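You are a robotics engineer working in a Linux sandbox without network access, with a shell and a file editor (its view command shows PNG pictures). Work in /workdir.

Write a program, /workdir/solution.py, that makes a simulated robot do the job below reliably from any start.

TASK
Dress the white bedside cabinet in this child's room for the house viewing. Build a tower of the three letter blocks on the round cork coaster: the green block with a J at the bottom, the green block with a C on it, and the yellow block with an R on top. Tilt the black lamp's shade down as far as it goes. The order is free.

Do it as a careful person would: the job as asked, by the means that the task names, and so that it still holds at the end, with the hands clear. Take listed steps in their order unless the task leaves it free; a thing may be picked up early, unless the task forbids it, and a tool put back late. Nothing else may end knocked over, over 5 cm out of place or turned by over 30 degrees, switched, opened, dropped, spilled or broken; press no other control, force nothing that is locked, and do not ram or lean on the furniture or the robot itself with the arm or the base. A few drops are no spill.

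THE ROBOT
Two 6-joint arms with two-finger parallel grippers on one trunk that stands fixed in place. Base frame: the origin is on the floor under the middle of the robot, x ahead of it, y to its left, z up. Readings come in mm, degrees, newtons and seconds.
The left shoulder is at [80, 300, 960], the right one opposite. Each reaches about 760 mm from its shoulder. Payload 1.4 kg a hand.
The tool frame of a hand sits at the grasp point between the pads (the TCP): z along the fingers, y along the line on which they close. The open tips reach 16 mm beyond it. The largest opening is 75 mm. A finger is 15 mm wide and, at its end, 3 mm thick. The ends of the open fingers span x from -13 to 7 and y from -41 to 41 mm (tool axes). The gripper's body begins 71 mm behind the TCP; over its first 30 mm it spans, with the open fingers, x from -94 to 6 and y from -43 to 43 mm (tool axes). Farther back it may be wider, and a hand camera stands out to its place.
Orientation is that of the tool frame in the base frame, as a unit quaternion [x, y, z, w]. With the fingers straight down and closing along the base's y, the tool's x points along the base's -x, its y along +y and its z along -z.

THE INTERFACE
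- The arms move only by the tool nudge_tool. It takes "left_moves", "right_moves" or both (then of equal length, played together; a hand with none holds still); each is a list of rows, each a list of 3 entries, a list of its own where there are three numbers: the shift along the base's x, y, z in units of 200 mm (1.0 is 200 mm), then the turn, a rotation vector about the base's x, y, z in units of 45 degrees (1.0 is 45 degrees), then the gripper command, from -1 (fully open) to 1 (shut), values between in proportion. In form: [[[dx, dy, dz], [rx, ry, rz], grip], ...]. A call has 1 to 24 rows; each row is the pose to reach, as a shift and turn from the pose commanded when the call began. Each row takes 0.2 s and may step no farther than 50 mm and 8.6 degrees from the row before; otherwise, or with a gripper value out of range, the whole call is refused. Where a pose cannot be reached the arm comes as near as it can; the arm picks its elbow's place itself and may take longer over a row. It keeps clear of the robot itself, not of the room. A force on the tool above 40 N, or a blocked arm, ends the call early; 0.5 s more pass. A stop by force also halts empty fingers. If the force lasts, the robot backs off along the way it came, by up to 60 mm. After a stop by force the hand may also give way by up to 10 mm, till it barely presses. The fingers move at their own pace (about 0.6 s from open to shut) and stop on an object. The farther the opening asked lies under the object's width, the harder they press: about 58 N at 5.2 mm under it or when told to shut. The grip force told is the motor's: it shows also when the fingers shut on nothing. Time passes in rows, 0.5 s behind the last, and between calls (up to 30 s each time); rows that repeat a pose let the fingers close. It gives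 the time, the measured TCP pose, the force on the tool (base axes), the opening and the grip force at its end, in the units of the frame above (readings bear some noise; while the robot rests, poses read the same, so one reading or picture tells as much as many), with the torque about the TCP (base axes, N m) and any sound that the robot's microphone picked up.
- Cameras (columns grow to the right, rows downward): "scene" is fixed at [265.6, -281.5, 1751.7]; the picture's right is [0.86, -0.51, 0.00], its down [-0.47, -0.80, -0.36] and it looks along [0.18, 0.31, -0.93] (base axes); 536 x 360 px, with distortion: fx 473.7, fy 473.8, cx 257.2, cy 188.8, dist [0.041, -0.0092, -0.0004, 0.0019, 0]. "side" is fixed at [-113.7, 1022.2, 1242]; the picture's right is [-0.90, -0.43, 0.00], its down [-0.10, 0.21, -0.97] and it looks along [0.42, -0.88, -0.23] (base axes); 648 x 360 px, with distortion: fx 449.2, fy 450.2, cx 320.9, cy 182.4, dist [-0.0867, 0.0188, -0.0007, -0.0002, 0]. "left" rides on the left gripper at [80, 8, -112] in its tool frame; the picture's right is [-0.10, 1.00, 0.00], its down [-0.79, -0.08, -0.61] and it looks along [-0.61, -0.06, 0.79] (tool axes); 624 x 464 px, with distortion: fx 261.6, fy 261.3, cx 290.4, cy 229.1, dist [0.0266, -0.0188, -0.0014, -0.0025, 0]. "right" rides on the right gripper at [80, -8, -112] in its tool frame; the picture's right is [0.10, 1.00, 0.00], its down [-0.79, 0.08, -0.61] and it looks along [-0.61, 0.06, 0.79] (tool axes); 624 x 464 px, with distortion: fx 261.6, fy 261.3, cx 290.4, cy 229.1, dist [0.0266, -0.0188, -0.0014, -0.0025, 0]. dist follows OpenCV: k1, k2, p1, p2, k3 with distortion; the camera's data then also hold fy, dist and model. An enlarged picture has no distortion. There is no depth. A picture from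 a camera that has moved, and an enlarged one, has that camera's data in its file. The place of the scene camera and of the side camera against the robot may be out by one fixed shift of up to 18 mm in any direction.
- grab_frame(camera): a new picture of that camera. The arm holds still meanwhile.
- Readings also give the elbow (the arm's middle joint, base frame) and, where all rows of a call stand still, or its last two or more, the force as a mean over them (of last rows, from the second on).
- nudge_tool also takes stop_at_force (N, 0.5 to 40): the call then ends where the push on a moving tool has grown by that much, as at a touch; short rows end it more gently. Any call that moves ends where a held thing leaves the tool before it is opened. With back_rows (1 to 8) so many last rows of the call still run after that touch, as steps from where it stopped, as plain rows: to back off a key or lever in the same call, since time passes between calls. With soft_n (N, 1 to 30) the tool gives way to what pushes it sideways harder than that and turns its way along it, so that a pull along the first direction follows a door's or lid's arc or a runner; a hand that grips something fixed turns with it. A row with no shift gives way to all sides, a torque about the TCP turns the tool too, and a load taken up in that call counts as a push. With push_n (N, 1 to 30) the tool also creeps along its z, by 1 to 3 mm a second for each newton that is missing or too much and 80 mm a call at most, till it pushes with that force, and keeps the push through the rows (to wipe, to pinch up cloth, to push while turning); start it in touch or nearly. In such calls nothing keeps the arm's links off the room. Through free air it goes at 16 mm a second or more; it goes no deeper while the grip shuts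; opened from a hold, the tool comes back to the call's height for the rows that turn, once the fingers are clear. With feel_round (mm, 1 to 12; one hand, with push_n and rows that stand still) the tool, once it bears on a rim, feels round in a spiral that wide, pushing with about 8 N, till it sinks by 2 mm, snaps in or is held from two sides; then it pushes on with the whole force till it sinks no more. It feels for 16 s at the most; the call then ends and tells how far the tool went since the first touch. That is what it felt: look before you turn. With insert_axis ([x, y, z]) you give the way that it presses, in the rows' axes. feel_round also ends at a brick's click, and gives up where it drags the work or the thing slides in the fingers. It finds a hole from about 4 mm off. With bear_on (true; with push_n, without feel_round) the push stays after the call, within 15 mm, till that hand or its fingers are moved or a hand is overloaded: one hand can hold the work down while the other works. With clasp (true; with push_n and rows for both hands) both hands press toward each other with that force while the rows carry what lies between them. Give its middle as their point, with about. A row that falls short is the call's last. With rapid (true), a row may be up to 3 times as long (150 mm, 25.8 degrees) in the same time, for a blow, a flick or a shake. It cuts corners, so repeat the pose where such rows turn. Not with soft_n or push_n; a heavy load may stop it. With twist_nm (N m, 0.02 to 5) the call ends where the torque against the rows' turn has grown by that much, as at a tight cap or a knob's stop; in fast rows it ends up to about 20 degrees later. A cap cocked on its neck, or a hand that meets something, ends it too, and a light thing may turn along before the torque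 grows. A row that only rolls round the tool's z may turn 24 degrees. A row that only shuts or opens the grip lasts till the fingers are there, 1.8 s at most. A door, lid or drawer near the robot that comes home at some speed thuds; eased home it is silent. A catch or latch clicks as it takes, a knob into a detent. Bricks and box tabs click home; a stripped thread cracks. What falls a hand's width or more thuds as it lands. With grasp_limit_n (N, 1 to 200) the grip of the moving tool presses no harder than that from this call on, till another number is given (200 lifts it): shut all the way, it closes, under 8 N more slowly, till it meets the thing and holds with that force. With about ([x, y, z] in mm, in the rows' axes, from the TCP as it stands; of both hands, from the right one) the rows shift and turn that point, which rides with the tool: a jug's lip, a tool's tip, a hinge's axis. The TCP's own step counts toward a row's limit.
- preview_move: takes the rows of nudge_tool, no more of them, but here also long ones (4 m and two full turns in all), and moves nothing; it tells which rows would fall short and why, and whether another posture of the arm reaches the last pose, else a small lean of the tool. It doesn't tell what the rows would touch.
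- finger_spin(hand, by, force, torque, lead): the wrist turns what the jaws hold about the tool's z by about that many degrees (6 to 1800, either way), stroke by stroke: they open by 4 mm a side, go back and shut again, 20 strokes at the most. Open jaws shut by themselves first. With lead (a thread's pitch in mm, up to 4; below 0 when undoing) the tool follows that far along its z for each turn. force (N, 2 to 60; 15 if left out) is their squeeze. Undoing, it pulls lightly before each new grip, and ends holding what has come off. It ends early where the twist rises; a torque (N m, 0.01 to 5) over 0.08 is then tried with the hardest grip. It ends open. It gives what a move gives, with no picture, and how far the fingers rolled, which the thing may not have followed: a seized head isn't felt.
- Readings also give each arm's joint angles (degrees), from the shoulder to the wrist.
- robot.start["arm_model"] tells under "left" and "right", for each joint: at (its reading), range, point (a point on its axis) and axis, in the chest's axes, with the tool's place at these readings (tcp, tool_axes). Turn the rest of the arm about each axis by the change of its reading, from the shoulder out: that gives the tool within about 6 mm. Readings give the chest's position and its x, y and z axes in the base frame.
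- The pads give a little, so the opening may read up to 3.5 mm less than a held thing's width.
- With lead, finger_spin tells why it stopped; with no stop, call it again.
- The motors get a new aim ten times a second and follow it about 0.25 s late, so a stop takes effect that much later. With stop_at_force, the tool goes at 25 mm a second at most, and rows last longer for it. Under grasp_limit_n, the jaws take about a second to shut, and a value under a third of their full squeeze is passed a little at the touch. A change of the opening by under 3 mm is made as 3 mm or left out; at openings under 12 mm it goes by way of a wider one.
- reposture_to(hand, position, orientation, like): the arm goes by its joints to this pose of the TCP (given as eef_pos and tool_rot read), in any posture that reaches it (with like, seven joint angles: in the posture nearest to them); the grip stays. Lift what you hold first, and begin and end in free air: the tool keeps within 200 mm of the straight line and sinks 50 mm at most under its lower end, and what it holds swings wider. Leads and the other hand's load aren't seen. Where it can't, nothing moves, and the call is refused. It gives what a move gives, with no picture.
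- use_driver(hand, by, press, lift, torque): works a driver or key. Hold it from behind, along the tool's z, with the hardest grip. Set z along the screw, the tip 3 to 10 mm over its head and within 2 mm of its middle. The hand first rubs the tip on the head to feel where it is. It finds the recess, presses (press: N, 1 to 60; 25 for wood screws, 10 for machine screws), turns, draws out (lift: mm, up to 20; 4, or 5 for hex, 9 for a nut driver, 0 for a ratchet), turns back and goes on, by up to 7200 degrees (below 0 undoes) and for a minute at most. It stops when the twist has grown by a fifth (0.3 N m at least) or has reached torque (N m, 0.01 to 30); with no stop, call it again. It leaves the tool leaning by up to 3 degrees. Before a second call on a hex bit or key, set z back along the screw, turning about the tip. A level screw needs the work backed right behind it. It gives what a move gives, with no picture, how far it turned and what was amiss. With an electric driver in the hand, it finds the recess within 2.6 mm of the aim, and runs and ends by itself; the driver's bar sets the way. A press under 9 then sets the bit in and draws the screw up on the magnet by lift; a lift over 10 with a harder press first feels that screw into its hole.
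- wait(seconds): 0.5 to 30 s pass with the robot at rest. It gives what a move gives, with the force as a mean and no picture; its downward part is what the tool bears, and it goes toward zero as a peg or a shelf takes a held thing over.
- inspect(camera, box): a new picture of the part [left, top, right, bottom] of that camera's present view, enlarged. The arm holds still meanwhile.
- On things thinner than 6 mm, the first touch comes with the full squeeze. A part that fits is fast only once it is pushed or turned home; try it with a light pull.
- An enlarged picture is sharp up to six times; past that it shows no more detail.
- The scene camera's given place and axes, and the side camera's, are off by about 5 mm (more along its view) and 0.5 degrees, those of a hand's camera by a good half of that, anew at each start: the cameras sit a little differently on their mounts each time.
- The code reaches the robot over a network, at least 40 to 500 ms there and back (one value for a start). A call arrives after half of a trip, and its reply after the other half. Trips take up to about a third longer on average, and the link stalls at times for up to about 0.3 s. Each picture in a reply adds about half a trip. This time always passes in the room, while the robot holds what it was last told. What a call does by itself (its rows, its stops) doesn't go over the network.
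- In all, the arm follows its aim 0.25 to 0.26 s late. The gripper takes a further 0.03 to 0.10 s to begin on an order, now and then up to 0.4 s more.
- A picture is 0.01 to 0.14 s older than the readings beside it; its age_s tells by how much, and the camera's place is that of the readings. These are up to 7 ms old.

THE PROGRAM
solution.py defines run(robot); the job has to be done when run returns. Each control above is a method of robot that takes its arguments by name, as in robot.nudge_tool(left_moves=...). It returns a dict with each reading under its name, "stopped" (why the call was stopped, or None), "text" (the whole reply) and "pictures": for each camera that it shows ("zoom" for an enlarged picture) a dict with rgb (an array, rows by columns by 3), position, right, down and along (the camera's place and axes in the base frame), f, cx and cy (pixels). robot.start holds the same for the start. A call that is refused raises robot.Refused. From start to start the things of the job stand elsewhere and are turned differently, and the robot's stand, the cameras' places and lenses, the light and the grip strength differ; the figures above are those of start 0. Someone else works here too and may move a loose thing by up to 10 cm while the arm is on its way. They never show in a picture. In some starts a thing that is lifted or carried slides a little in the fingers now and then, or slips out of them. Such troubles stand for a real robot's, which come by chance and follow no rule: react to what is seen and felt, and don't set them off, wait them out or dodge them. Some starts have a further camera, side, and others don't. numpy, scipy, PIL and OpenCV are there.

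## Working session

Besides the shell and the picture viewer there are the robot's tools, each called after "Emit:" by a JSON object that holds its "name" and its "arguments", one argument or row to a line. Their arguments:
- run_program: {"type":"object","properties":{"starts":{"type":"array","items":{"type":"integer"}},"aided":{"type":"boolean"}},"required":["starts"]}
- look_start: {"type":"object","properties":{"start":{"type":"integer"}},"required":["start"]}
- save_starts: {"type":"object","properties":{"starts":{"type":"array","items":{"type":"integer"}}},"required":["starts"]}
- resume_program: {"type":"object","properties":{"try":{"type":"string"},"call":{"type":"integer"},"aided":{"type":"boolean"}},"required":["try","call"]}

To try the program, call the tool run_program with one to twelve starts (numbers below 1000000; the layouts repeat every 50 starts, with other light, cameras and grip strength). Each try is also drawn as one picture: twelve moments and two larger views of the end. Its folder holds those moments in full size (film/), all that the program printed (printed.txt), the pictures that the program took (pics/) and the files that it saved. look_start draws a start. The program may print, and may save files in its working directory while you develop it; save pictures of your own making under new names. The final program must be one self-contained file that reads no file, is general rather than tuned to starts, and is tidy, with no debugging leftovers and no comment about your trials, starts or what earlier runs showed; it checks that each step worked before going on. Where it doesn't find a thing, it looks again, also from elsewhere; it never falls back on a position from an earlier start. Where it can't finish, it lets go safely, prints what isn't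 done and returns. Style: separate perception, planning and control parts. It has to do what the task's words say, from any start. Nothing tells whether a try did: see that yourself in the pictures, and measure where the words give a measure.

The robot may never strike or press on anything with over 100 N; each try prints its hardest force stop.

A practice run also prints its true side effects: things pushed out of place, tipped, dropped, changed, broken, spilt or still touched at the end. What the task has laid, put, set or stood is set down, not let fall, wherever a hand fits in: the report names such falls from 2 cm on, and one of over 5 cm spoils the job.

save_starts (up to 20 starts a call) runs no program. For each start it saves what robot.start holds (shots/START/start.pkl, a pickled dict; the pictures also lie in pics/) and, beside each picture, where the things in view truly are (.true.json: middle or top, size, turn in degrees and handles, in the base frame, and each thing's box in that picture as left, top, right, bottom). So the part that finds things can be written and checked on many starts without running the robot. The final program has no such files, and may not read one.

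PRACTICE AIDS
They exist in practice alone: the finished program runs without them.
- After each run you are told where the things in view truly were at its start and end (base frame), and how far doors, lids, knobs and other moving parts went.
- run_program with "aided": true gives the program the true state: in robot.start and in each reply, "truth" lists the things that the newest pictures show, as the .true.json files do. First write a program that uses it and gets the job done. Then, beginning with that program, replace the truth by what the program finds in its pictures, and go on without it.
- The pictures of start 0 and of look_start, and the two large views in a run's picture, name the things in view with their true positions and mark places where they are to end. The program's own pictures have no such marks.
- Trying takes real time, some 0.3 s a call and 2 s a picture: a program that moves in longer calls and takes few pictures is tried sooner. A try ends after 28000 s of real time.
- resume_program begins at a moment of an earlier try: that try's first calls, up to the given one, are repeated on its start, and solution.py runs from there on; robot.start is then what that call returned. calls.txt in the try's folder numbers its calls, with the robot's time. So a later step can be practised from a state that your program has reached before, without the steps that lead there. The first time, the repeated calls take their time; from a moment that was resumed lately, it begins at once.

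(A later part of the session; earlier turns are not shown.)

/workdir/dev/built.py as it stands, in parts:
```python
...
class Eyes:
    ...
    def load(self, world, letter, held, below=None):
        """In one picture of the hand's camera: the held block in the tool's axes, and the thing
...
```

Emit:
{"name": "run_program", "arguments": {
  "starts": [40141,51207,61310,71446,81528,91613,101721,111834,121939,132044,142125,152200],
  "aided": false
}}

```text
start 40141: the program ran to its end; ended at 161 s after 135 calls; force stops 0; side effects: none; picture: runs/024_start40141/film.png
truly, at the start (base frame, mm): letter block middle [397.0, 133.0, 737.0], turned -151.0 degrees; coaster top [515.0, 59.0, 726.0], turned 109.0 degrees; letter block middle [578.0, 196.0, 737.0], turned -123.0 degrees; letter block middle [383.0, -55.0, 737.0], turned -150.0 degrees; lamp shade middle [497.0, -100.0, 1045.0], turned to 33.0 degrees (shut -30.0, open 35.0); desk lamp middle [510.0, -195.0, 871.0], turned -82.0 degrees; lamp switch middle [509.0, -191.0, 1037.0], turned to 90.0 degrees (shut 0.0, open 90.0); coaster middle [515.0, 59.0, 723.0], turned 109.0 degrees
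truly, at the end (base frame, mm): letter block middle [515.0, 58.0, 743.0], turned -120.0 degrees; coaster top [515.0, 59.0, 726.0], turned 109.0 degrees; letter block middle [516.0, 57.0, 777.0], turned -120.0 degrees; letter block middle [516.0, 58.0, 811.0], turned -118.0 degrees; lamp shade middle [503.0, -103.0, 984.0], turned to -30.0 degrees (shut -30.0, open 35.0); desk lamp middle [513.0, -196.0, 871.0], turned -84.0 degrees; lamp switch middle [508.0, -152.0, 1063.0], turned to 90.0 degrees (shut 0.0, open 90.0); coaster middle [515.0, 59.0, 723.0], turned 109.0 degrees
truly, parts that move: lamp shade turns from -30 (shut) to 35 (open) degrees: 33 at the start, -30 to 33 on the way, -30 at the end; lamp switch turns from 0 (shut) to 90 (open) degrees: 90 at the start, 90 to 90 on the way, 90 at the end; cabinet left door turns from 0 (shut) to 105 (open) degrees: 0 at the start, 0 to 0 on the way, 0 at the end; tide pools book cover turns from 0 (shut) to 180 (open) degrees: -0 at the start, -0 to -0 on the way, -0 at the end; cabinet right door turns from 0 (shut) to 105 (open) degrees: 0 at the start, 0 to 0 on the way, 0 at the end
The tower stands and the shade is down.

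start 51207: the program ran to its end; ended at 232 s after 136 calls; force stops 0; side effects: none; picture: runs/024_start51207/film.png
truly, at the start (base frame, mm): letter block middle [389.0, 132.0, 737.0], turned 67.0 degrees; coaster top [535.0, 45.0, 726.0], turned 111.0 degrees; letter block middle [567.0, 267.0, 737.0], turned -25.0 degrees; letter block middle [428.0, -70.0, 737.0], turned -49.0 degrees; lamp shade middle [547.0, -50.0, 1045.0], turned to 33.0 degrees (shut -30.0, open 35.0); desk lamp middle [560.0, -145.0, 871.0], turned -82.0 degrees; lamp switch middle [559.0, -141.0, 1037.0], turned to 90.0 degrees (shut 0.0, open 90.0); coaster middle [535.0, 45.0, 723.0], turned 111.0 degrees
truly, at the end (base frame, mm): letter block middle [536.0, 44.0, 743.0], turned 50.0 degrees; coaster top [535.0, 45.0, 726.0], turned 111.0 degrees; letter block middle [536.0, 43.0, 777.0], turned -40.0 degrees; letter block middle [536.0, 44.0, 811.0], turned -40.0 degrees; lamp shade middle [548.0, -52.0, 984.0], turned to -30.0 degrees (shut -30.0, open 35.0); coaster middle [535.0, 45.0, 723.0], turned 111.0 degrees; desk lamp middle [561.0, -145.0, 871.0], turned -82.0 degrees; lamp switch middle [554.0, -101.0, 1063.0], turned to 90.0 degrees (shut 0.0, open 90.0)
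truly, parts that move: lamp shade turns from -30 (shut) to 35 (open) degrees: 33 at the start, -30 to 33 on the way, -30 at the end; lamp switch turns from 0 (shut) to 90 (open) degrees: 90 at the start, 90 to 90 on the way, 90 at the end; cabinet left door turns from 0 (shut) to 105 (open) degrees: 0 at the start, 0 to 0 on the way, 0 at the end; tide pools book cover turns from 0 (shut) to 180 (open) degrees: -0 at the start, -0 to -0 on the way, -0 at the end; cabinet right door turns from 0 (shut) to 105 (open) degrees: 0 at the start, 0 to 0 on the way, 0 at the end
The tower stands and the shade is down.

start 61310: the program ran to its end; ended at 192 s after 155 calls; force stops 0; side effects: none; picture: runs/024_start61310/film.png
truly, at the start (base frame, mm): letter block middle [420.0, 197.0, 737.0], turned -109.0 degrees; coaster top [526.0, 93.0, 726.0], turned -23.0 degrees; letter block middle [648.0, 171.0, 737.0], turned -115.0 degrees; letter block middle [455.0, -51.0, 737.0], turned -39.0 degrees; lamp shade middle [547.0, -100.0, 1045.0], turned to 33.0 degrees (shut -30.0, open 35.0); desk lamp middle [560.0, -195.0, 871.0], turned -82.0 degrees; lamp switch middle [559.0, -191.0, 1037.0], turned to 90.0 degrees (shut 0.0, open 90.0); coaster middle [526.0, 93.0, 723.0], turned -23.0 degrees
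truly, at the end (base frame, mm): letter block middle [527.0, 90.0, 743.0], turned -115.0 degrees; coaster top [526.0, 93.0, 726.0], turned -23.0 degrees; letter block middle [527.0, 90.0, 777.0], turned -115.0 degrees; letter block middle [529.0, 89.0, 811.0], turned -25.0 degrees; lamp shade middle [549.0, -103.0, 984.0], turned to -30.0 degrees (shut -30.0, open 35.0); coaster middle [526.0, 93.0, 723.0], turned -23.0 degrees; desk lamp middle [561.0, -195.0, 871.0], turned -83.0 degrees; lamp switch middle [555.0, -152.0, 1063.0], turned to 90.0 degrees (shut 0.0, open 90.0)
truly, parts that move: lamp shade turns from -30 (shut) to 35 (open) degrees: 33 at the start, -30 to 33 on the way, -30 at the end; lamp switch turns from 0 (shut) to 90 (open) degrees: 90 at the start, 90 to 90 on the way, 90 at the end; cabinet left door turns from 0 (shut) to 105 (open) degrees: 0 at the start, 0 to 0 on the way, 0 at the end; tide pools book cover turns from 0 (shut) to 180 (open) degrees: -0 at the start, -0 to -0 on the way, -0 at the end; cabinet right door turns from 0 (shut) to 105 (open) degrees: 0 at the start, 0 to 0 on the way, 0 at the end
The tower stands and the shade is down.

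start 71446: the program ran to its end; ended at 230 s after 153 calls; force stops 0; side effects: none; picture: runs/024_start71446/film.png
truly, at the start (base frame, mm): letter block middle [491.0, 98.0, 737.0], turned -53.0 degrees; coaster top [600.0, -65.0, 726.0], turned 106.0 degrees; letter block middle [684.0, 87.0, 737.0], turned -16.0 degrees; letter block middle [483.0, -118.0, 737.0], turned -100.0 degrees; lamp shade middle [597.0, -150.0, 1045.0], turned to 33.0 degrees (shut -30.0, open 35.0); desk lamp middle [610.0, -245.0, 871.0], turned -82.0 degrees; lamp switch middle [609.0, -241.0, 1037.0], turned to 90.0 degrees (shut 0.0, open 90.0); coaster middle [600.0, -65.0, 723.0], turned 106.0 degrees
truly, at the end (base frame, mm): letter block middle [598.0, -66.0, 743.0], turned -36.0 degrees; coaster top [600.0, -65.0, 726.0], turned 106.0 degrees; letter block middle [597.0, -66.0, 777.0], turned -36.0 degrees; letter block middle [596.0, -65.0, 811.0], turned -125.0 degrees; lamp shade middle [597.0, -152.0, 984.0], turned to -30.0 degrees (shut -30.0, open 35.0); lamp switch middle [604.0, -201.0, 1063.0], turned to 90.0 degrees (shut 0.0, open 90.0); desk lamp middle [610.0, -245.0, 871.0], turned -82.0 degrees
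truly, parts that move: lamp shade turns from -30 (shut) to 35 (open) degrees: 33 at the start, -30 to 33 on the way, -30 at the end; lamp switch turns from 0 (shut) to 90 (open) degrees: 90 at the start, 90 to 90 on the way, 90 at the end; cabinet left door turns from 0 (shut) to 105 (open) degrees: 0 at the start, 0 to 0 on the way, 0 at the end; tide pools book cover turns from 0 (shut) to 180 (open) degrees: -0 at the start, -0 to -0 on the way, -0 at the end; cabinet right door turns from 0 (shut) to 105 (open) degrees: 0 at the start, 0 to 0 on the way, 0 at the end
Looking again: J is not where it was.
The tower stands and the shade is down.

start 81528: the program ran to its end; ended at 200 s after 148 calls; force stops 0; side effects: none; picture: runs/024_start81528/film.png
truly, at the start (base frame, mm): letter block middle [448.0, 114.0, 737.0], turned 37.0 degrees; coaster top [633.0, 0.0, 726.0], turned 179.0 degrees; letter block middle [672.0, 148.0, 737.0], turned -19.0 degrees; letter block middle [484.0, -123.0, 737.0], turned 127.0 degrees; lamp shade middle [597.0, -150.0, 1045.0], turned to 33.0 degrees (shut -30.0, open 35.0); desk lamp middle [610.0, -245.0, 871.0], turned -82.0 degrees; lamp switch middle [609.0, -241.0, 1037.0], turned to 90.0 degrees (shut 0.0, open 90.0); coaster middle [633.0, 0.0, 723.0], turned 179.0 degrees
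truly, at the end (base frame, mm): letter block middle [633.0, 0.0, 743.0], turned 65.0 degrees; coaster top [633.0, 0.0, 726.0], turned 179.0 degrees; letter block middle [633.0, -1.0, 777.0], turned -25.0 degrees; letter block middle [634.0, -1.0, 811.0], turned 155.0 degrees; lamp shade middle [597.0, -152.0, 984.0], turned to -30.0 degrees (shut -30.0, open 35.0); lamp switch middle [604.0, -201.0, 1063.0], turned to 90.0 degrees (shut 0.0, open 90.0); desk lamp middle [610.0, -245.0, 871.0], turned -82.0 degrees
truly, parts that move: lamp shade turns from -30 (shut) to 35 (open) degrees: 33 at the start, -30 to 33 on the way, -30 at the end; lamp switch turns from 0 (shut) to 90 (open) degrees: 90 at the start, 90 to 90 on the way, 90 at the end; cabinet left door turns from 0 (shut) to 105 (open) degrees: 0 at the start, 0 to 0 on the way, 0 at the end; tide pools book cover turns from 0 (shut) to 180 (open) degrees: -0 at the start, -0 to -0 on the way, -0 at the end; cabinet right door turns from 0 (shut) to 105 (open) degrees: 0 at the start, 0 to 0 on the way, 0 at the end
The tower stands and the shade is down.

start 91613: the program ran to its end; ended at 213 s after 148 calls; force stops 0; side effects: none; picture: runs/024_start91613/film.png
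truly, at the start (base frame, mm): letter block middle [553.0, 197.0, 737.0], turned 114.0 degrees; coaster top [487.0, 60.0, 726.0], turned 67.0 degrees; letter block middle [708.0, 94.0, 737.0], turned 10.0 degrees; letter block middle [449.0, -89.0, 737.0], turned -99.0 degrees; lamp shade middle [597.0, -100.0, 1045.0], turned to 33.0 degrees (shut -30.0, open 35.0); desk lamp middle [610.0, -195.0, 871.0], turned -82.0 degrees; lamp switch middle [609.0, -191.0, 1037.0], turned to 90.0 degrees (shut 0.0, open 90.0); coaster middle [487.0, 60.0, 723.0], turned 67.0 degrees
truly, at the end (base frame, mm): letter block middle [488.0, 58.0, 743.0], turned 60.0 degrees; coaster top [487.0, 60.0, 726.0], turned 67.0 degrees; letter block middle [488.0, 58.0, 777.0], turned -30.0 degrees; letter block middle [486.0, 60.0, 811.0], turned -119.0 degrees; lamp shade middle [597.0, -102.0, 984.0], turned to -30.0 degrees (shut -30.0, open 35.0); coaster middle [487.0, 60.0, 723.0], turned 67.0 degrees; desk lamp middle [610.0, -195.0, 871.0], turned -82.0 degrees; lamp switch middle [604.0, -151.0, 1063.0], turned to 90.0 degrees (shut 0.0, open 90.0)
truly, parts that move: lamp shade turns from -30 (shut) to 35 (open) degrees: 33 at the start, -30 to 33 on the way, -30 at the end; lamp switch turns from 0 (shut) to 90 (open) degrees: 90 at the start, 90 to 90 on the way, 90 at the end; cabinet left door turns from 0 (shut) to 105 (open) degrees: 0 at the start, 0 to 0 on the way, 0 at the end; cabinet right door turns from 0 (shut) to 105 (open) degrees: 0 at the start, 0 to 0 on the way, 0 at the end; tide pools book cover turns from 0 (shut) to 180 (open) degrees: -0 at the start, -0 to -0 on the way, -0 at the end
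The tower stands and the shade is down.

start 101721: the program ran to its end; ended at 229 s after 157 calls; force stops 0; side effects: none; picture: runs/024_start101721/film.png
truly, at the start (base frame, mm): letter block middle [495.0, 189.0, 737.0], turned -50.0 degrees; coaster top [530.0, 22.0, 726.0], turned -175.0 degrees; letter block middle [662.0, 141.0, 737.0], turned -172.0 degrees; letter block middle [390.0, -12.0, 737.0], turned 153.0 degrees; lamp shade middle [547.0, -100.0, 1045.0], turned to 33.0 degrees (shut -30.0, open 35.0); desk lamp middle [560.0, -195.0, 871.0], turned -82.0 degrees; lamp switch middle [559.0, -191.0, 1037.0], turned to 90.0 degrees (shut 0.0, open 90.0); coaster middle [530.0, 22.0, 723.0], turned -175.0 degrees
truly, at the end (base frame, mm): letter block middle [531.0, 20.0, 743.0], turned -44.0 degrees; coaster top [530.0, 22.0, 726.0], turned -175.0 degrees; letter block middle [530.0, 19.0, 777.0], turned 136.0 degrees; letter block middle [531.0, 20.0, 811.0], turned 137.0 degrees; lamp shade middle [549.0, -103.0, 984.0], turned to -30.0 degrees (shut -30.0, open 35.0); desk lamp middle [561.0, -195.0, 871.0], turned -82.0 degrees; lamp switch middle [555.0, -152.0, 1063.0], turned to 90.0 degrees (shut 0.0, open 90.0); coaster middle [530.0, 22.0, 723.0], turned -175.0 degrees
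truly, parts that move: lamp shade turns from -30 (shut) to 35 (open) degrees: 33 at the start, -30 to 33 on the way, -30 at the end; lamp switch turns from 0 (shut) to 90 (open) degrees: 90 at the start, 90 to 90 on the way, 90 at the end; cabinet left door turns from 0 (shut) to 105 (open) degrees: 0 at the start, 0 to 0 on the way, 0 at the end; cabinet right door turns from 0 (shut) to 105 (open) degrees: 0 at the start, 0 to 0 on the way, 0 at the end
The tower stands and the shade is down.

start 111834: the program ran to its end; ended at 245 s after 158 calls; force stops 0; side effects: none; picture: runs/024_start111834/film.png
truly, at the start (base frame, mm): letter block middle [572.0, 118.0, 737.0], turned 146.0 degrees; coaster top [518.0, -62.0, 726.0], turned 124.0 degrees; letter block middle [666.0, 63.0, 737.0], turned 19.0 degrees; letter block middle [439.0, -169.0, 737.0], turned -21.0 degrees; lamp shade middle [547.0, -150.0, 1045.0], turned to 33.0 degrees (shut -30.0, open 35.0); desk lamp middle [560.0, -245.0, 871.0], turned -82.0 degrees; lamp switch middle [559.0, -241.0, 1037.0], turned to 90.0 degrees (shut 0.0, open 90.0); coaster middle [518.0, -62.0, 723.0], turned 124.0 degrees
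truly, at the end (base frame, mm): letter block middle [518.0, -65.0, 743.0], turned 141.0 degrees; coaster top [518.0, -62.0, 726.0], turned 124.0 degrees; letter block middle [517.0, -67.0, 777.0], turned 50.0 degrees; letter block middle [517.0, -68.0, 811.0], turned -40.0 degrees; lamp shade middle [548.0, -153.0, 984.0], turned to -30.0 degrees (shut -30.0, open 35.0); lamp switch middle [555.0, -202.0, 1063.0], turned to 90.0 degrees (shut 0.0, open 90.0); desk lamp middle [561.0, -245.0, 871.0], turned -82.0 degrees; coaster middle [518.0, -62.0, 723.0], turned 124.0 degrees
truly, parts that move: lamp shade turns from -30 (shut) to 35 (open) degrees: 33 at the start, -30 to 33 on the way, -30 at the end; lamp switch turns from 0 (shut) to 90 (open) degrees: 90 at the start, 90 to 90 on the way, 90 at the end; cabinet left door turns from 0 (shut) to 105 (open) degrees: 0 at the start, 0 to 0 on the way, 0 at the end; cabinet right door turns from 0 (shut) to 105 (open) degrees: 0 at the start, 0 to 0 on the way, 0 at the end
Looking again: C is not where it was.
The tower stands and the shade is down.

start 121939: the program ran to its end; ended at 186 s after 153 calls; force stops 0; side effects: none; picture: runs/024_start121939/film.png
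truly, at the start (base frame, mm): letter block middle [499.0, 248.0, 737.0], turned -8.0 degrees; coaster top [524.0, 138.0, 726.0], turned -3.0 degrees; letter block middle [639.0, 181.0, 737.0], turned -164.0 degrees; letter block middle [483.0, 44.0, 737.0], turned -151.0 degrees; lamp shade middle [547.0, -50.0, 1045.0], turned to 33.0 degrees (shut -30.0, open 35.0); desk lamp middle [560.0, -145.0, 871.0], turned -82.0 degrees; coaster middle [524.0, 138.0, 723.0], turned -3.0 degrees; lamp switch middle [559.0, -141.0, 1037.0], turned to 90.0 degrees (shut 0.0, open 90.0)
truly, at the end (base frame, mm): letter block middle [525.0, 137.0, 743.0], turned -20.0 degrees; coaster top [524.0, 138.0, 726.0], turned -3.0 degrees; letter block middle [525.0, 136.0, 777.0], turned 160.0 degrees; letter block middle [526.0, 136.0, 811.0], turned 163.0 degrees; lamp shade middle [548.0, -52.0, 984.0], turned to -30.0 degrees (shut -30.0, open 35.0); coaster middle [524.0, 138.0, 723.0], turned -3.0 degrees; desk lamp middle [560.0, -145.0, 871.0], turned -82.0 degrees; lamp switch middle [554.0, -101.0, 1063.0], turned to 90.0 degrees (shut 0.0, open 90.0)
truly, parts that move: lamp shade turns from -30 (shut) to 35 (open) degrees: 33 at the start, -30 to 33 on the way, -30 at the end; lamp switch turns from 0 (shut) to 90 (open) degrees: 90 at the start, 90 to 90 on the way, 90 at the end; cabinet left door turns from 0 (shut) to 105 (open) degrees: 0 at the start, 0 to 0 on the way, 0 at the end; tide pools book cover turns from 0 (shut) to 180 (open) degrees: -0 at the start, -0 to -0 on the way, -0 at the end; cabinet right door turns from 0 (shut) to 105 (open) degrees: 0 at the start, 0 to 0 on the way, 0 at the end
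The tower stands and the shade is down.

start 132044: the program ran to its end; ended at 188 s after 153 calls; force stops 0; side effects: none; picture: runs/024_start132044/film.png
truly, at the start (base frame, mm): letter block middle [458.0, 171.0, 737.0], turned 102.0 degrees; coaster top [549.0, -3.0, 726.0], turned 33.0 degrees; letter block middle [566.0, 153.0, 737.0], turned -113.0 degrees; letter block middle [426.0, -94.0, 737.0], turned -24.0 degrees; lamp shade middle [547.0, -100.0, 1045.0], turned to 33.0 degrees (shut -30.0, open 35.0); desk lamp middle [560.0, -195.0, 871.0], turned -82.0 degrees; lamp switch middle [559.0, -191.0, 1037.0], turned to 90.0 degrees (shut 0.0, open 90.0); coaster middle [549.0, -3.0, 723.0], turned 33.0 degrees
truly, at the end (base frame, mm): letter block middle [548.0, -1.0, 743.0], turned 45.0 degrees; coaster top [549.0, -3.0, 726.0], turned 33.0 degrees; letter block middle [548.0, 0.0, 777.0], turned -134.0 degrees; letter block middle [547.0, -1.0, 811.0], turned -44.0 degrees; lamp shade middle [549.0, -102.0, 984.0], turned to -30.0 degrees (shut -30.0, open 35.0); desk lamp middle [561.0, -195.0, 871.0], turned -82.0 degrees; lamp switch middle [555.0, -151.0, 1063.0], turned to 90.0 degrees (shut 0.0, open 90.0); coaster middle [549.0, -3.0, 723.0], turned 33.0 degrees
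truly, parts that move: lamp shade turns from -30 (shut) to 35 (open) degrees: 33 at the start, -30 to 33 on the way, -30 at the end; lamp switch turns from 0 (shut) to 90 (open) degrees: 90 at the start, 90 to 90 on the way, 90 at the end; cabinet left door turns from 0 (shut) to 105 (open) degrees: 0 at the start, 0 to 0 on the way, 0 at the end; cabinet right door turns from 0 (shut) to 105 (open) degrees: 0 at the start, 0 to 0 on the way, 0 at the end
Looking again: J is not where it was.
The tower stands and the shade is down.

start 142125: the program ran to its end; ended at 207 s after 166 calls; force stops 0; side effects: none; picture: runs/024_start142125/film.png
truly, at the start (base frame, mm): letter block middle [459.0, 115.0, 737.0], turned -32.0 degrees; coaster top [530.0, 10.0, 726.0], turned -165.0 degrees; letter block middle [658.0, 78.0, 737.0], turned -36.0 degrees; letter block middle [436.0, -120.0, 737.0], turned 66.0 degrees; lamp shade middle [547.0, -150.0, 1045.0], turned to 33.0 degrees (shut -30.0, open 35.0); desk lamp middle [560.0, -245.0, 871.0], turned -82.0 degrees; lamp switch middle [559.0, -241.0, 1037.0], turned to 90.0 degrees (shut 0.0, open 90.0); coaster middle [530.0, 10.0, 723.0], turned -165.0 degrees
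truly, at the end (base frame, mm): letter block middle [530.0, 9.0, 743.0], turned -30.0 degrees; coaster top [530.0, 10.0, 726.0], turned -165.0 degrees; letter block middle [531.0, 8.0, 777.0], turned -30.0 degrees; letter block middle [531.0, 10.0, 811.0], turned 60.0 degrees; lamp shade middle [548.0, -152.0, 984.0], turned to -30.0 degrees (shut -30.0, open 35.0); desk lamp middle [561.0, -245.0, 871.0], turned -82.0 degrees; lamp switch middle [555.0, -201.0, 1063.0], turned to 90.0 degrees (shut 0.0, open 90.0); coaster middle [530.0, 10.0, 723.0], turned -165.0 degrees
truly, parts that move: lamp shade turns from -30 (shut) to 35 (open) degrees: 33 at the start, -30 to 33 on the way, -30 at the end; lamp switch turns from 0 (shut) to 90 (open) degrees: 90 at the start, 90 to 90 on the way, 90 at the end; cabinet left door turns from 0 (shut) to 105 (open) degrees: 0 at the start, 0 to 0 on the way, 0 at the end; tide pools book cover turns from 0 (shut) to 180 (open) degrees: -0 at the start, -0 to -0 on the way, -0 at the end; cabinet right door turns from 0 (shut) to 105 (open) degrees: 0 at the start, 0 to 0 on the way, 0 at the end
Looking again: C is not where it was.
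The tower stands and the shade is down.

start 152200: the program ran to its end; ended at 227 s after 169 calls; force stops 0; side effects: none; picture: runs/024_start152200/film.png
truly, at the start (base frame, mm): letter block middle [434.0, 170.0, 737.0], turned 178.0 degrees; coaster top [529.0, 49.0, 726.0], turned -19.0 degrees; letter block middle [556.0, 186.0, 737.0], turned -46.0 degrees; letter block middle [403.0, -147.0, 737.0], turned -125.0 degrees; lamp shade middle [547.0, -100.0, 1045.0], turned to 33.0 degrees (shut -30.0, open 35.0); desk lamp middle [560.0, -195.0, 871.0], turned -82.0 degrees; lamp switch middle [559.0, -191.0, 1037.0], turned to 90.0 degrees (shut 0.0, open 90.0); coaster middle [529.0, 49.0, 723.0], turned -19.0 degrees
truly, at the end (base frame, mm): letter block middle [529.0, 47.0, 743.0], turned 144.0 degrees; coaster top [529.0, 49.0, 726.0], turned -19.0 degrees; letter block middle [529.0, 46.0, 777.0], turned -36.0 degrees; letter block middle [529.0, 45.0, 811.0], turned -127.0 degrees; lamp shade middle [547.0, -103.0, 984.0], turned to -30.0 degrees (shut -30.0, open 35.0); desk lamp middle [560.0, -195.0, 871.0], turned -82.0 degrees; lamp switch middle [554.0, -152.0, 1063.0], turned to 90.0 degrees (shut 0.0, open 90.0); coaster middle [529.0, 49.0, 723.0], turned -19.0 degrees
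truly, parts that move: lamp shade turns from -30 (shut) to 35 (open) degrees: 33 at the start, -30 to 33 on the way, -30 at the end; lamp switch turns from 0 (shut) to 90 (open) degrees: 90 at the start, 90 to 90 on the way, 90 at the end; cabinet left door turns from 0 (shut) to 105 (open) degrees: 0 at the start, 0 to 0 on the way, 0 at the end; tide pools book cover turns from 0 (shut) to 180 (open) degrees: -0 at the start, -0 to -0 on the way, -0 at the end; cabinet right door turns from 0 (shut) to 105 (open) degrees: 0 at the start, 0 to 0 on the way, 0 at the end
Looking again: C is not where it was.
The tower stands and the shade is down.
```

View /workdir/runs/024_start40141/film.png

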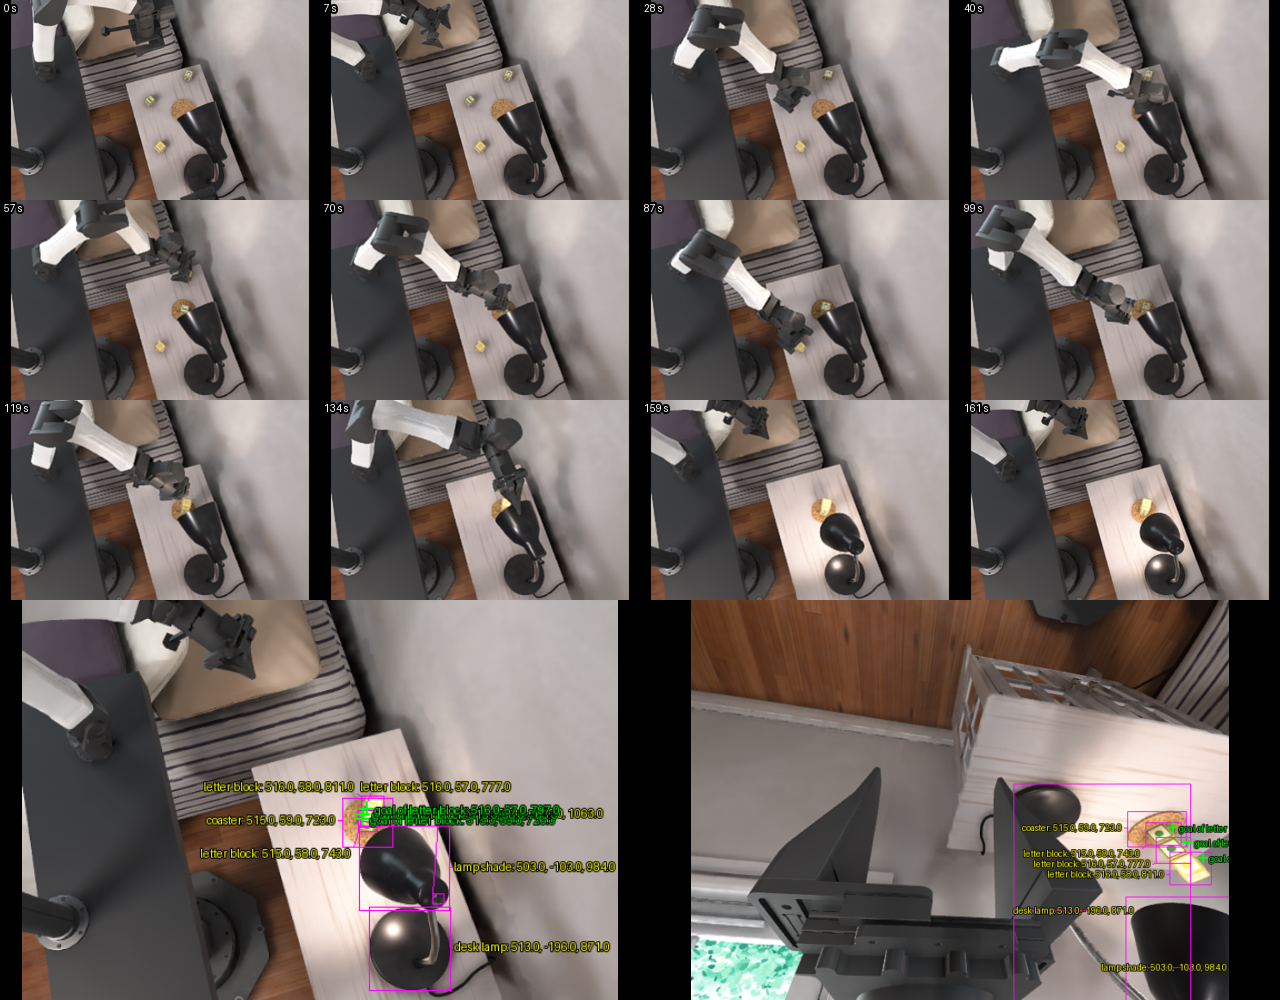

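```bash
cd /workdir/runs; ls 024_start40141 024_start40141/film; ls 024_start40141/pics | tail -20; cat 024_start40141/calls.txt | tail -15
```

```text
024_start40141:
calls.txt
film
film.png
pics
printed.txt
solution.py

024_start40141/film:
00_0s.png
01_7s.png
02_28s.png
03_40s.png
04_57s.png
05_70s.png
06_87s.png
07_99s.png
08_119s.png
09_134s.png
10_159s.png
11_161s.png
141_zoom.json
141_zoom.png
143_zoom.json
143_zoom.png
149_zoom.json
149_zoom.png
153_scene.json
153_scene.png
154_zoom.json
154_zoom.png
155_zoom.json
155_zoom.png
156_zoom.json
156_zoom.png
157_zoom.json
157_zoom.png
158_zoom.json
158_zoom.png
159_zoom.json
159_zoom.png
121 148.2 s inspect
122 149.4 s nudge_tool
123 150.8 s nudge_tool
124 152.2 s nudge_tool
125 153.6 s nudge_tool
126 153.6 s inspect
127 158.7 s nudge_tool
128 160.1 s nudge_tool
129 160.2 s grab_frame
130 160.3 s inspect
131 160.4 s inspect
132 160.6 s inspect
133 160.8 s inspect
134 161.2 s inspect
135 161.3 s inspect
```

```bash
cd /workdir/runs; ls 024_start40141/pics | grep png | tr '\n' ' '; echo; cat 024_start40141/pics/159_zoom.json; ls ../shots | head -3; ls ../shots/41 ../shots/41/pics; python -c "
import json,glob
print(open(sorted(glob.glob('../shots/41/pics/*scene*.true.json'))[0]).read()[:2500])"
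```

```text
000_left.png 000_right.png 000_scene.png 000_side.png 004_scene.png 005_zoom.png 006_zoom.png 007_zoom.png 008_zoom.png 009_zoom.png 010_zoom.png 011_zoom.png 015_zoom.png 021_zoom.png 027_zoom.png 031_zoom.png 035_zoom.png 037_zoom.png 040_zoom.png 045_zoom.png 050_zoom.png 053_zoom.png 057_zoom.png 062_zoom.png 065_zoom.png 069_zoom.png 071_zoom.png 076_zoom.png 081_zoom.png 086_zoom.png 088_zoom.png 093_zoom.png 099_zoom.png 105_zoom.png 107_zoom.png 112_zoom.png 121_zoom.png 124_zoom.png 126_zoom.png 128_zoom.png 131_zoom.png 133_zoom.png 135_zoom.png 137_zoom.png 139_zoom.png 141_zoom.png 143_zoom.png 149_zoom.png 153_scene.png 154_zoom.png 155_zoom.png 156_zoom.png 157_zoom.png 158_zoom.png 159_zoom.png 
{"position": [255.0, 413.4, 923.5], "right": [0.6183, 0.7857, -0.016], "down": [0.0436, -0.0139, 0.9989], "along": [0.7848, -0.6184, -0.0428], "f": 1243.8, "cx": 694.7, "cy": 618.7, "age_s": 0.092}0
1
10
../shots/41:
pics
start.pkl

../shots/41/pics:
000_left.json
000_left.png
000_left.true.json
000_right.json
000_right.png
000_right.true.json
000_scene.json
000_scene.png
000_scene.true.json
000_side.json
000_side.png
000_side.true.json
{"time_s": 0.0, "things": [{"name": "letter block", "centre": [397.0, 133.0, 737.0], "size": [34.0, 34.0, 34.0], "yaw": -151.0, "tilt": 0, "foot_top_z": [720.0, 754.0], "box": [190, 175, 209, 196]}, {"name": "coaster", "top": [515.0, 59.0, 726.0], "size": [80.0, 80.0], "yaw": 109.0}, {"name": "letter block", "centre": [578.0, 196.0, 737.0], "size": [34.0, 34.0, 34.0], "yaw": -123.0, "tilt": 0, "foot_top_z": [720.0, 754.0], "box": [185, 95, 205, 118]}, {"name": "letter block", "centre": [383.0, -55.0, 737.0], "size": [34.0, 34.0, 34.0], "yaw": -150.0, "tilt": 0, "foot_top_z": [720.0, 754.0], "box": [269, 203, 287, 222]},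 {"name": "lamp shade", "centre": [497.0, -100.0, 1045.0], "handles": [[504.0, -156.0, 1040.0]], "moves": "turns", "axis": [0.99, 0.14, 0.0], "pivot": [504.0, -150.0, 1017.0], "now": 33.0, "shut_open": [-30.0, 35.0], "box": [282, 81, 381, 153]}, {"name": "desk lamp", "centre": [510.0, -195.0, 871.0], "size": [148.0, 148.0, 303.0], "yaw": -82.0, "tilt": 0, "foot_top_z": [720.0, 1023.0], "box": [318, 142, 384, 208]}, {"name": "lamp switch", "centre": [509.0, -191.0, 1037.0], "handles": [[510.0, -194.0, 1037.0]], "moves": "turns", "axis": [0.14, -0.99, -0.09], "pivot": [508.0, -180.0, 1038.0], "now": 90.0, "shut_open": [0.0, 90.0], "box": [380, 128, 388, 135]}, {"name": "coaster", "centre": [515.0, 59.0, 723.0], "size": [100.0, 100.0, 6.0], "yaw": 109.0, "tilt": 0, "foot_top_z": [720.0, 726.0], "box": [223, 127, 266, 169]}]}
```

```bash
cd /workdir/dev; cat > towers.py <<'EOF'
"""montage of the finished tower in each try of a run, from the last hand-camera picture that shows it"""
import sys,glob,json,re,numpy as np,cv2
run=sys.argv[1]
ends=json.loads(sys.argv[2])
tiles=[]
for s,(x,y) in ends.items():
    d=f'/workdir/runs/{run}_start{s}/pics'
    best=None
    files=sorted(glob.glob(d+'/*_zoom.json'))
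    cands=[]
    for f in files[-26:]:
        c=json.load(open(f)); p=np.array(c['position'])
        if p[2]>1400 or abs(p[1])>800: continue
        im=cv2.imread(f[:-5]+'.png')
        A=np.array([c['right'],c['down'],c['along']])
        l=A@(np.array([x,y,777.])-p)
        if l[2]<50: continue
        u=c['cx']+c['f']*l[0]/l[2]; v=c['cy']+c['f']*l[1]/l[2]
        r=85*c['f']/l[2]
        if not(0.4*r<u<im.shape[1]-0.4*r and 0.4*r<v<im.shape[0]-0.4*r): continue
        cands.append((f,im,u,v,r,l[2]))
    if not cands: print(s,'none'); continue
    last=[c for c in cands if c[5]<330] or cands
    f,im,u,v,r,_=last[-1]
    k=160/r
    M=np.array([[k,0,160-k*u],[0,k,160-k*v]])
    t=cv2.warpAffine(im,M,(320,320),flags=cv2.INTER_CUBIC)
    cv2.putText(t,f'{s} {f.split("/")[-1][:3]}',(4,16),0,0.55,(0,0,255),2)
    tiles.append(t)
while len(tiles)%4: tiles.append(np.zeros((320,320,3),np.uint8))
cv2.imwrite(f'/workdir/view/towers_{run}.png',np.vstack([np.hstack(tiles[i:i+4]) for i in range(0,len(tiles),4)]))
EOF
python towers.py 024 '{"40141":[515,58],"51207":[536,44],"61310":[527,90],"71446":[597,-66],"81528":[633,0],"91613":[488,58],"101721":[531,20],"111834":[517,-67],"121939":[525,136],"132044":[548,0],"142125":[531,9],"152200":[529,46]}'
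```

```text
(no output)
```

View /workdir/view/towers_024.png

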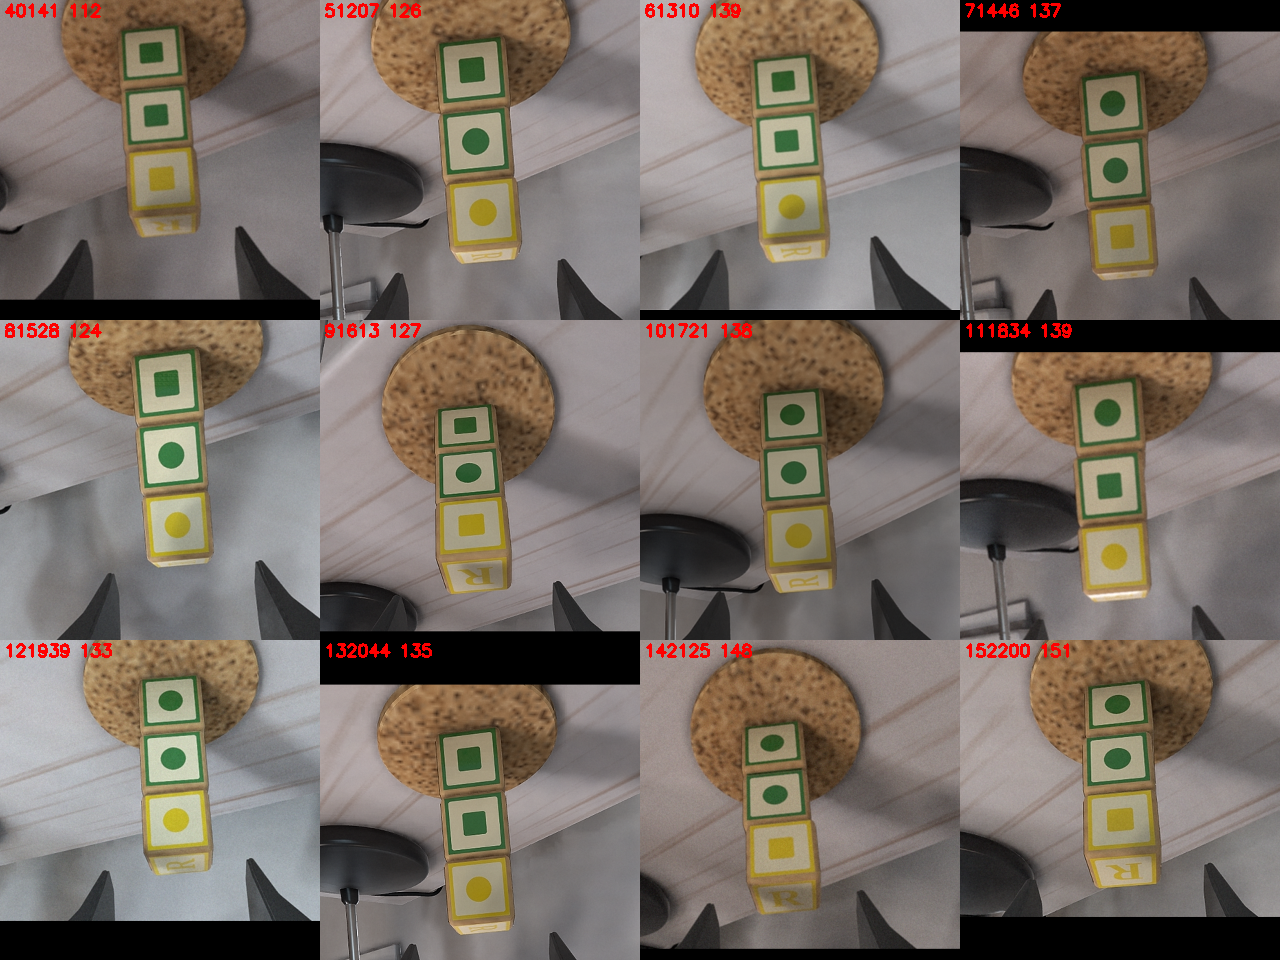

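```bash
cd /workdir/dev; cat > letters.py <<'EOF'
"""for each try: the first-listed (ends at the bottom) and second-listed (ends in the middle) block in the first survey"""
import sys,glob,json,numpy as np,cv2
run=sys.argv[1]
tiles=[]
for d in sorted(glob.glob(f'/workdir/runs/{run}_start*'),key=lambda d:int(d.split('start')[-1])):
    s=int(d.split('start')[-1])
    things=json.load(open(f'/workdir/shots/{s%50}/pics/000_scene.true.json'))['things']
    blocks=[t['centre'] for t in things if t['name']=='letter block'][:2]
    for i,b in enumerate(blocks):
        best=None
        for f in sorted(glob.glob(d+'/pics/*_zoom.json'))[:9]:
            c=json.load(open(f)); p=np.array(c['position'])
            if p[2]<1400: continue
            im=cv2.imread(f[:-5]+'.png')
            l=np.array([c['right'],c['down'],c['along']])@(np.array(b)+[0,0,8]-p)
            u=c['cx']+c['f']*l[0]/l[2]; v=c['cy']+c['f']*l[1]/l[2]
            off=np.hypot(u-im.shape[1]/2,v-im.shape[0]/2)
            if best is None or off<best[0]: best=(off,im,u,v,45*c['f']/l[2])
        _,im,u,v,r=best; k=100/r
        t=cv2.warpAffine(im,np.array([[k,0,100-k*u],[0,k,100-k*v]]),(200,200),flags=cv2.INTER_CUBIC)
        cv2.putText(t,f'{s} {["bottom","middle"][i]}',(4,16),0,0.55,(0,0,255),2); tiles.append(t)
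while len(tiles)%6: tiles.append(np.zeros((200,200,3),np.uint8))
cv2.imwrite(f'/workdir/view/letters_{run}.png',np.vstack([np.hstack(tiles[i:i+6]) for i in range(0,len(tiles),6)]))
EOF
python letters.py 024
```

```text
(no output)
```

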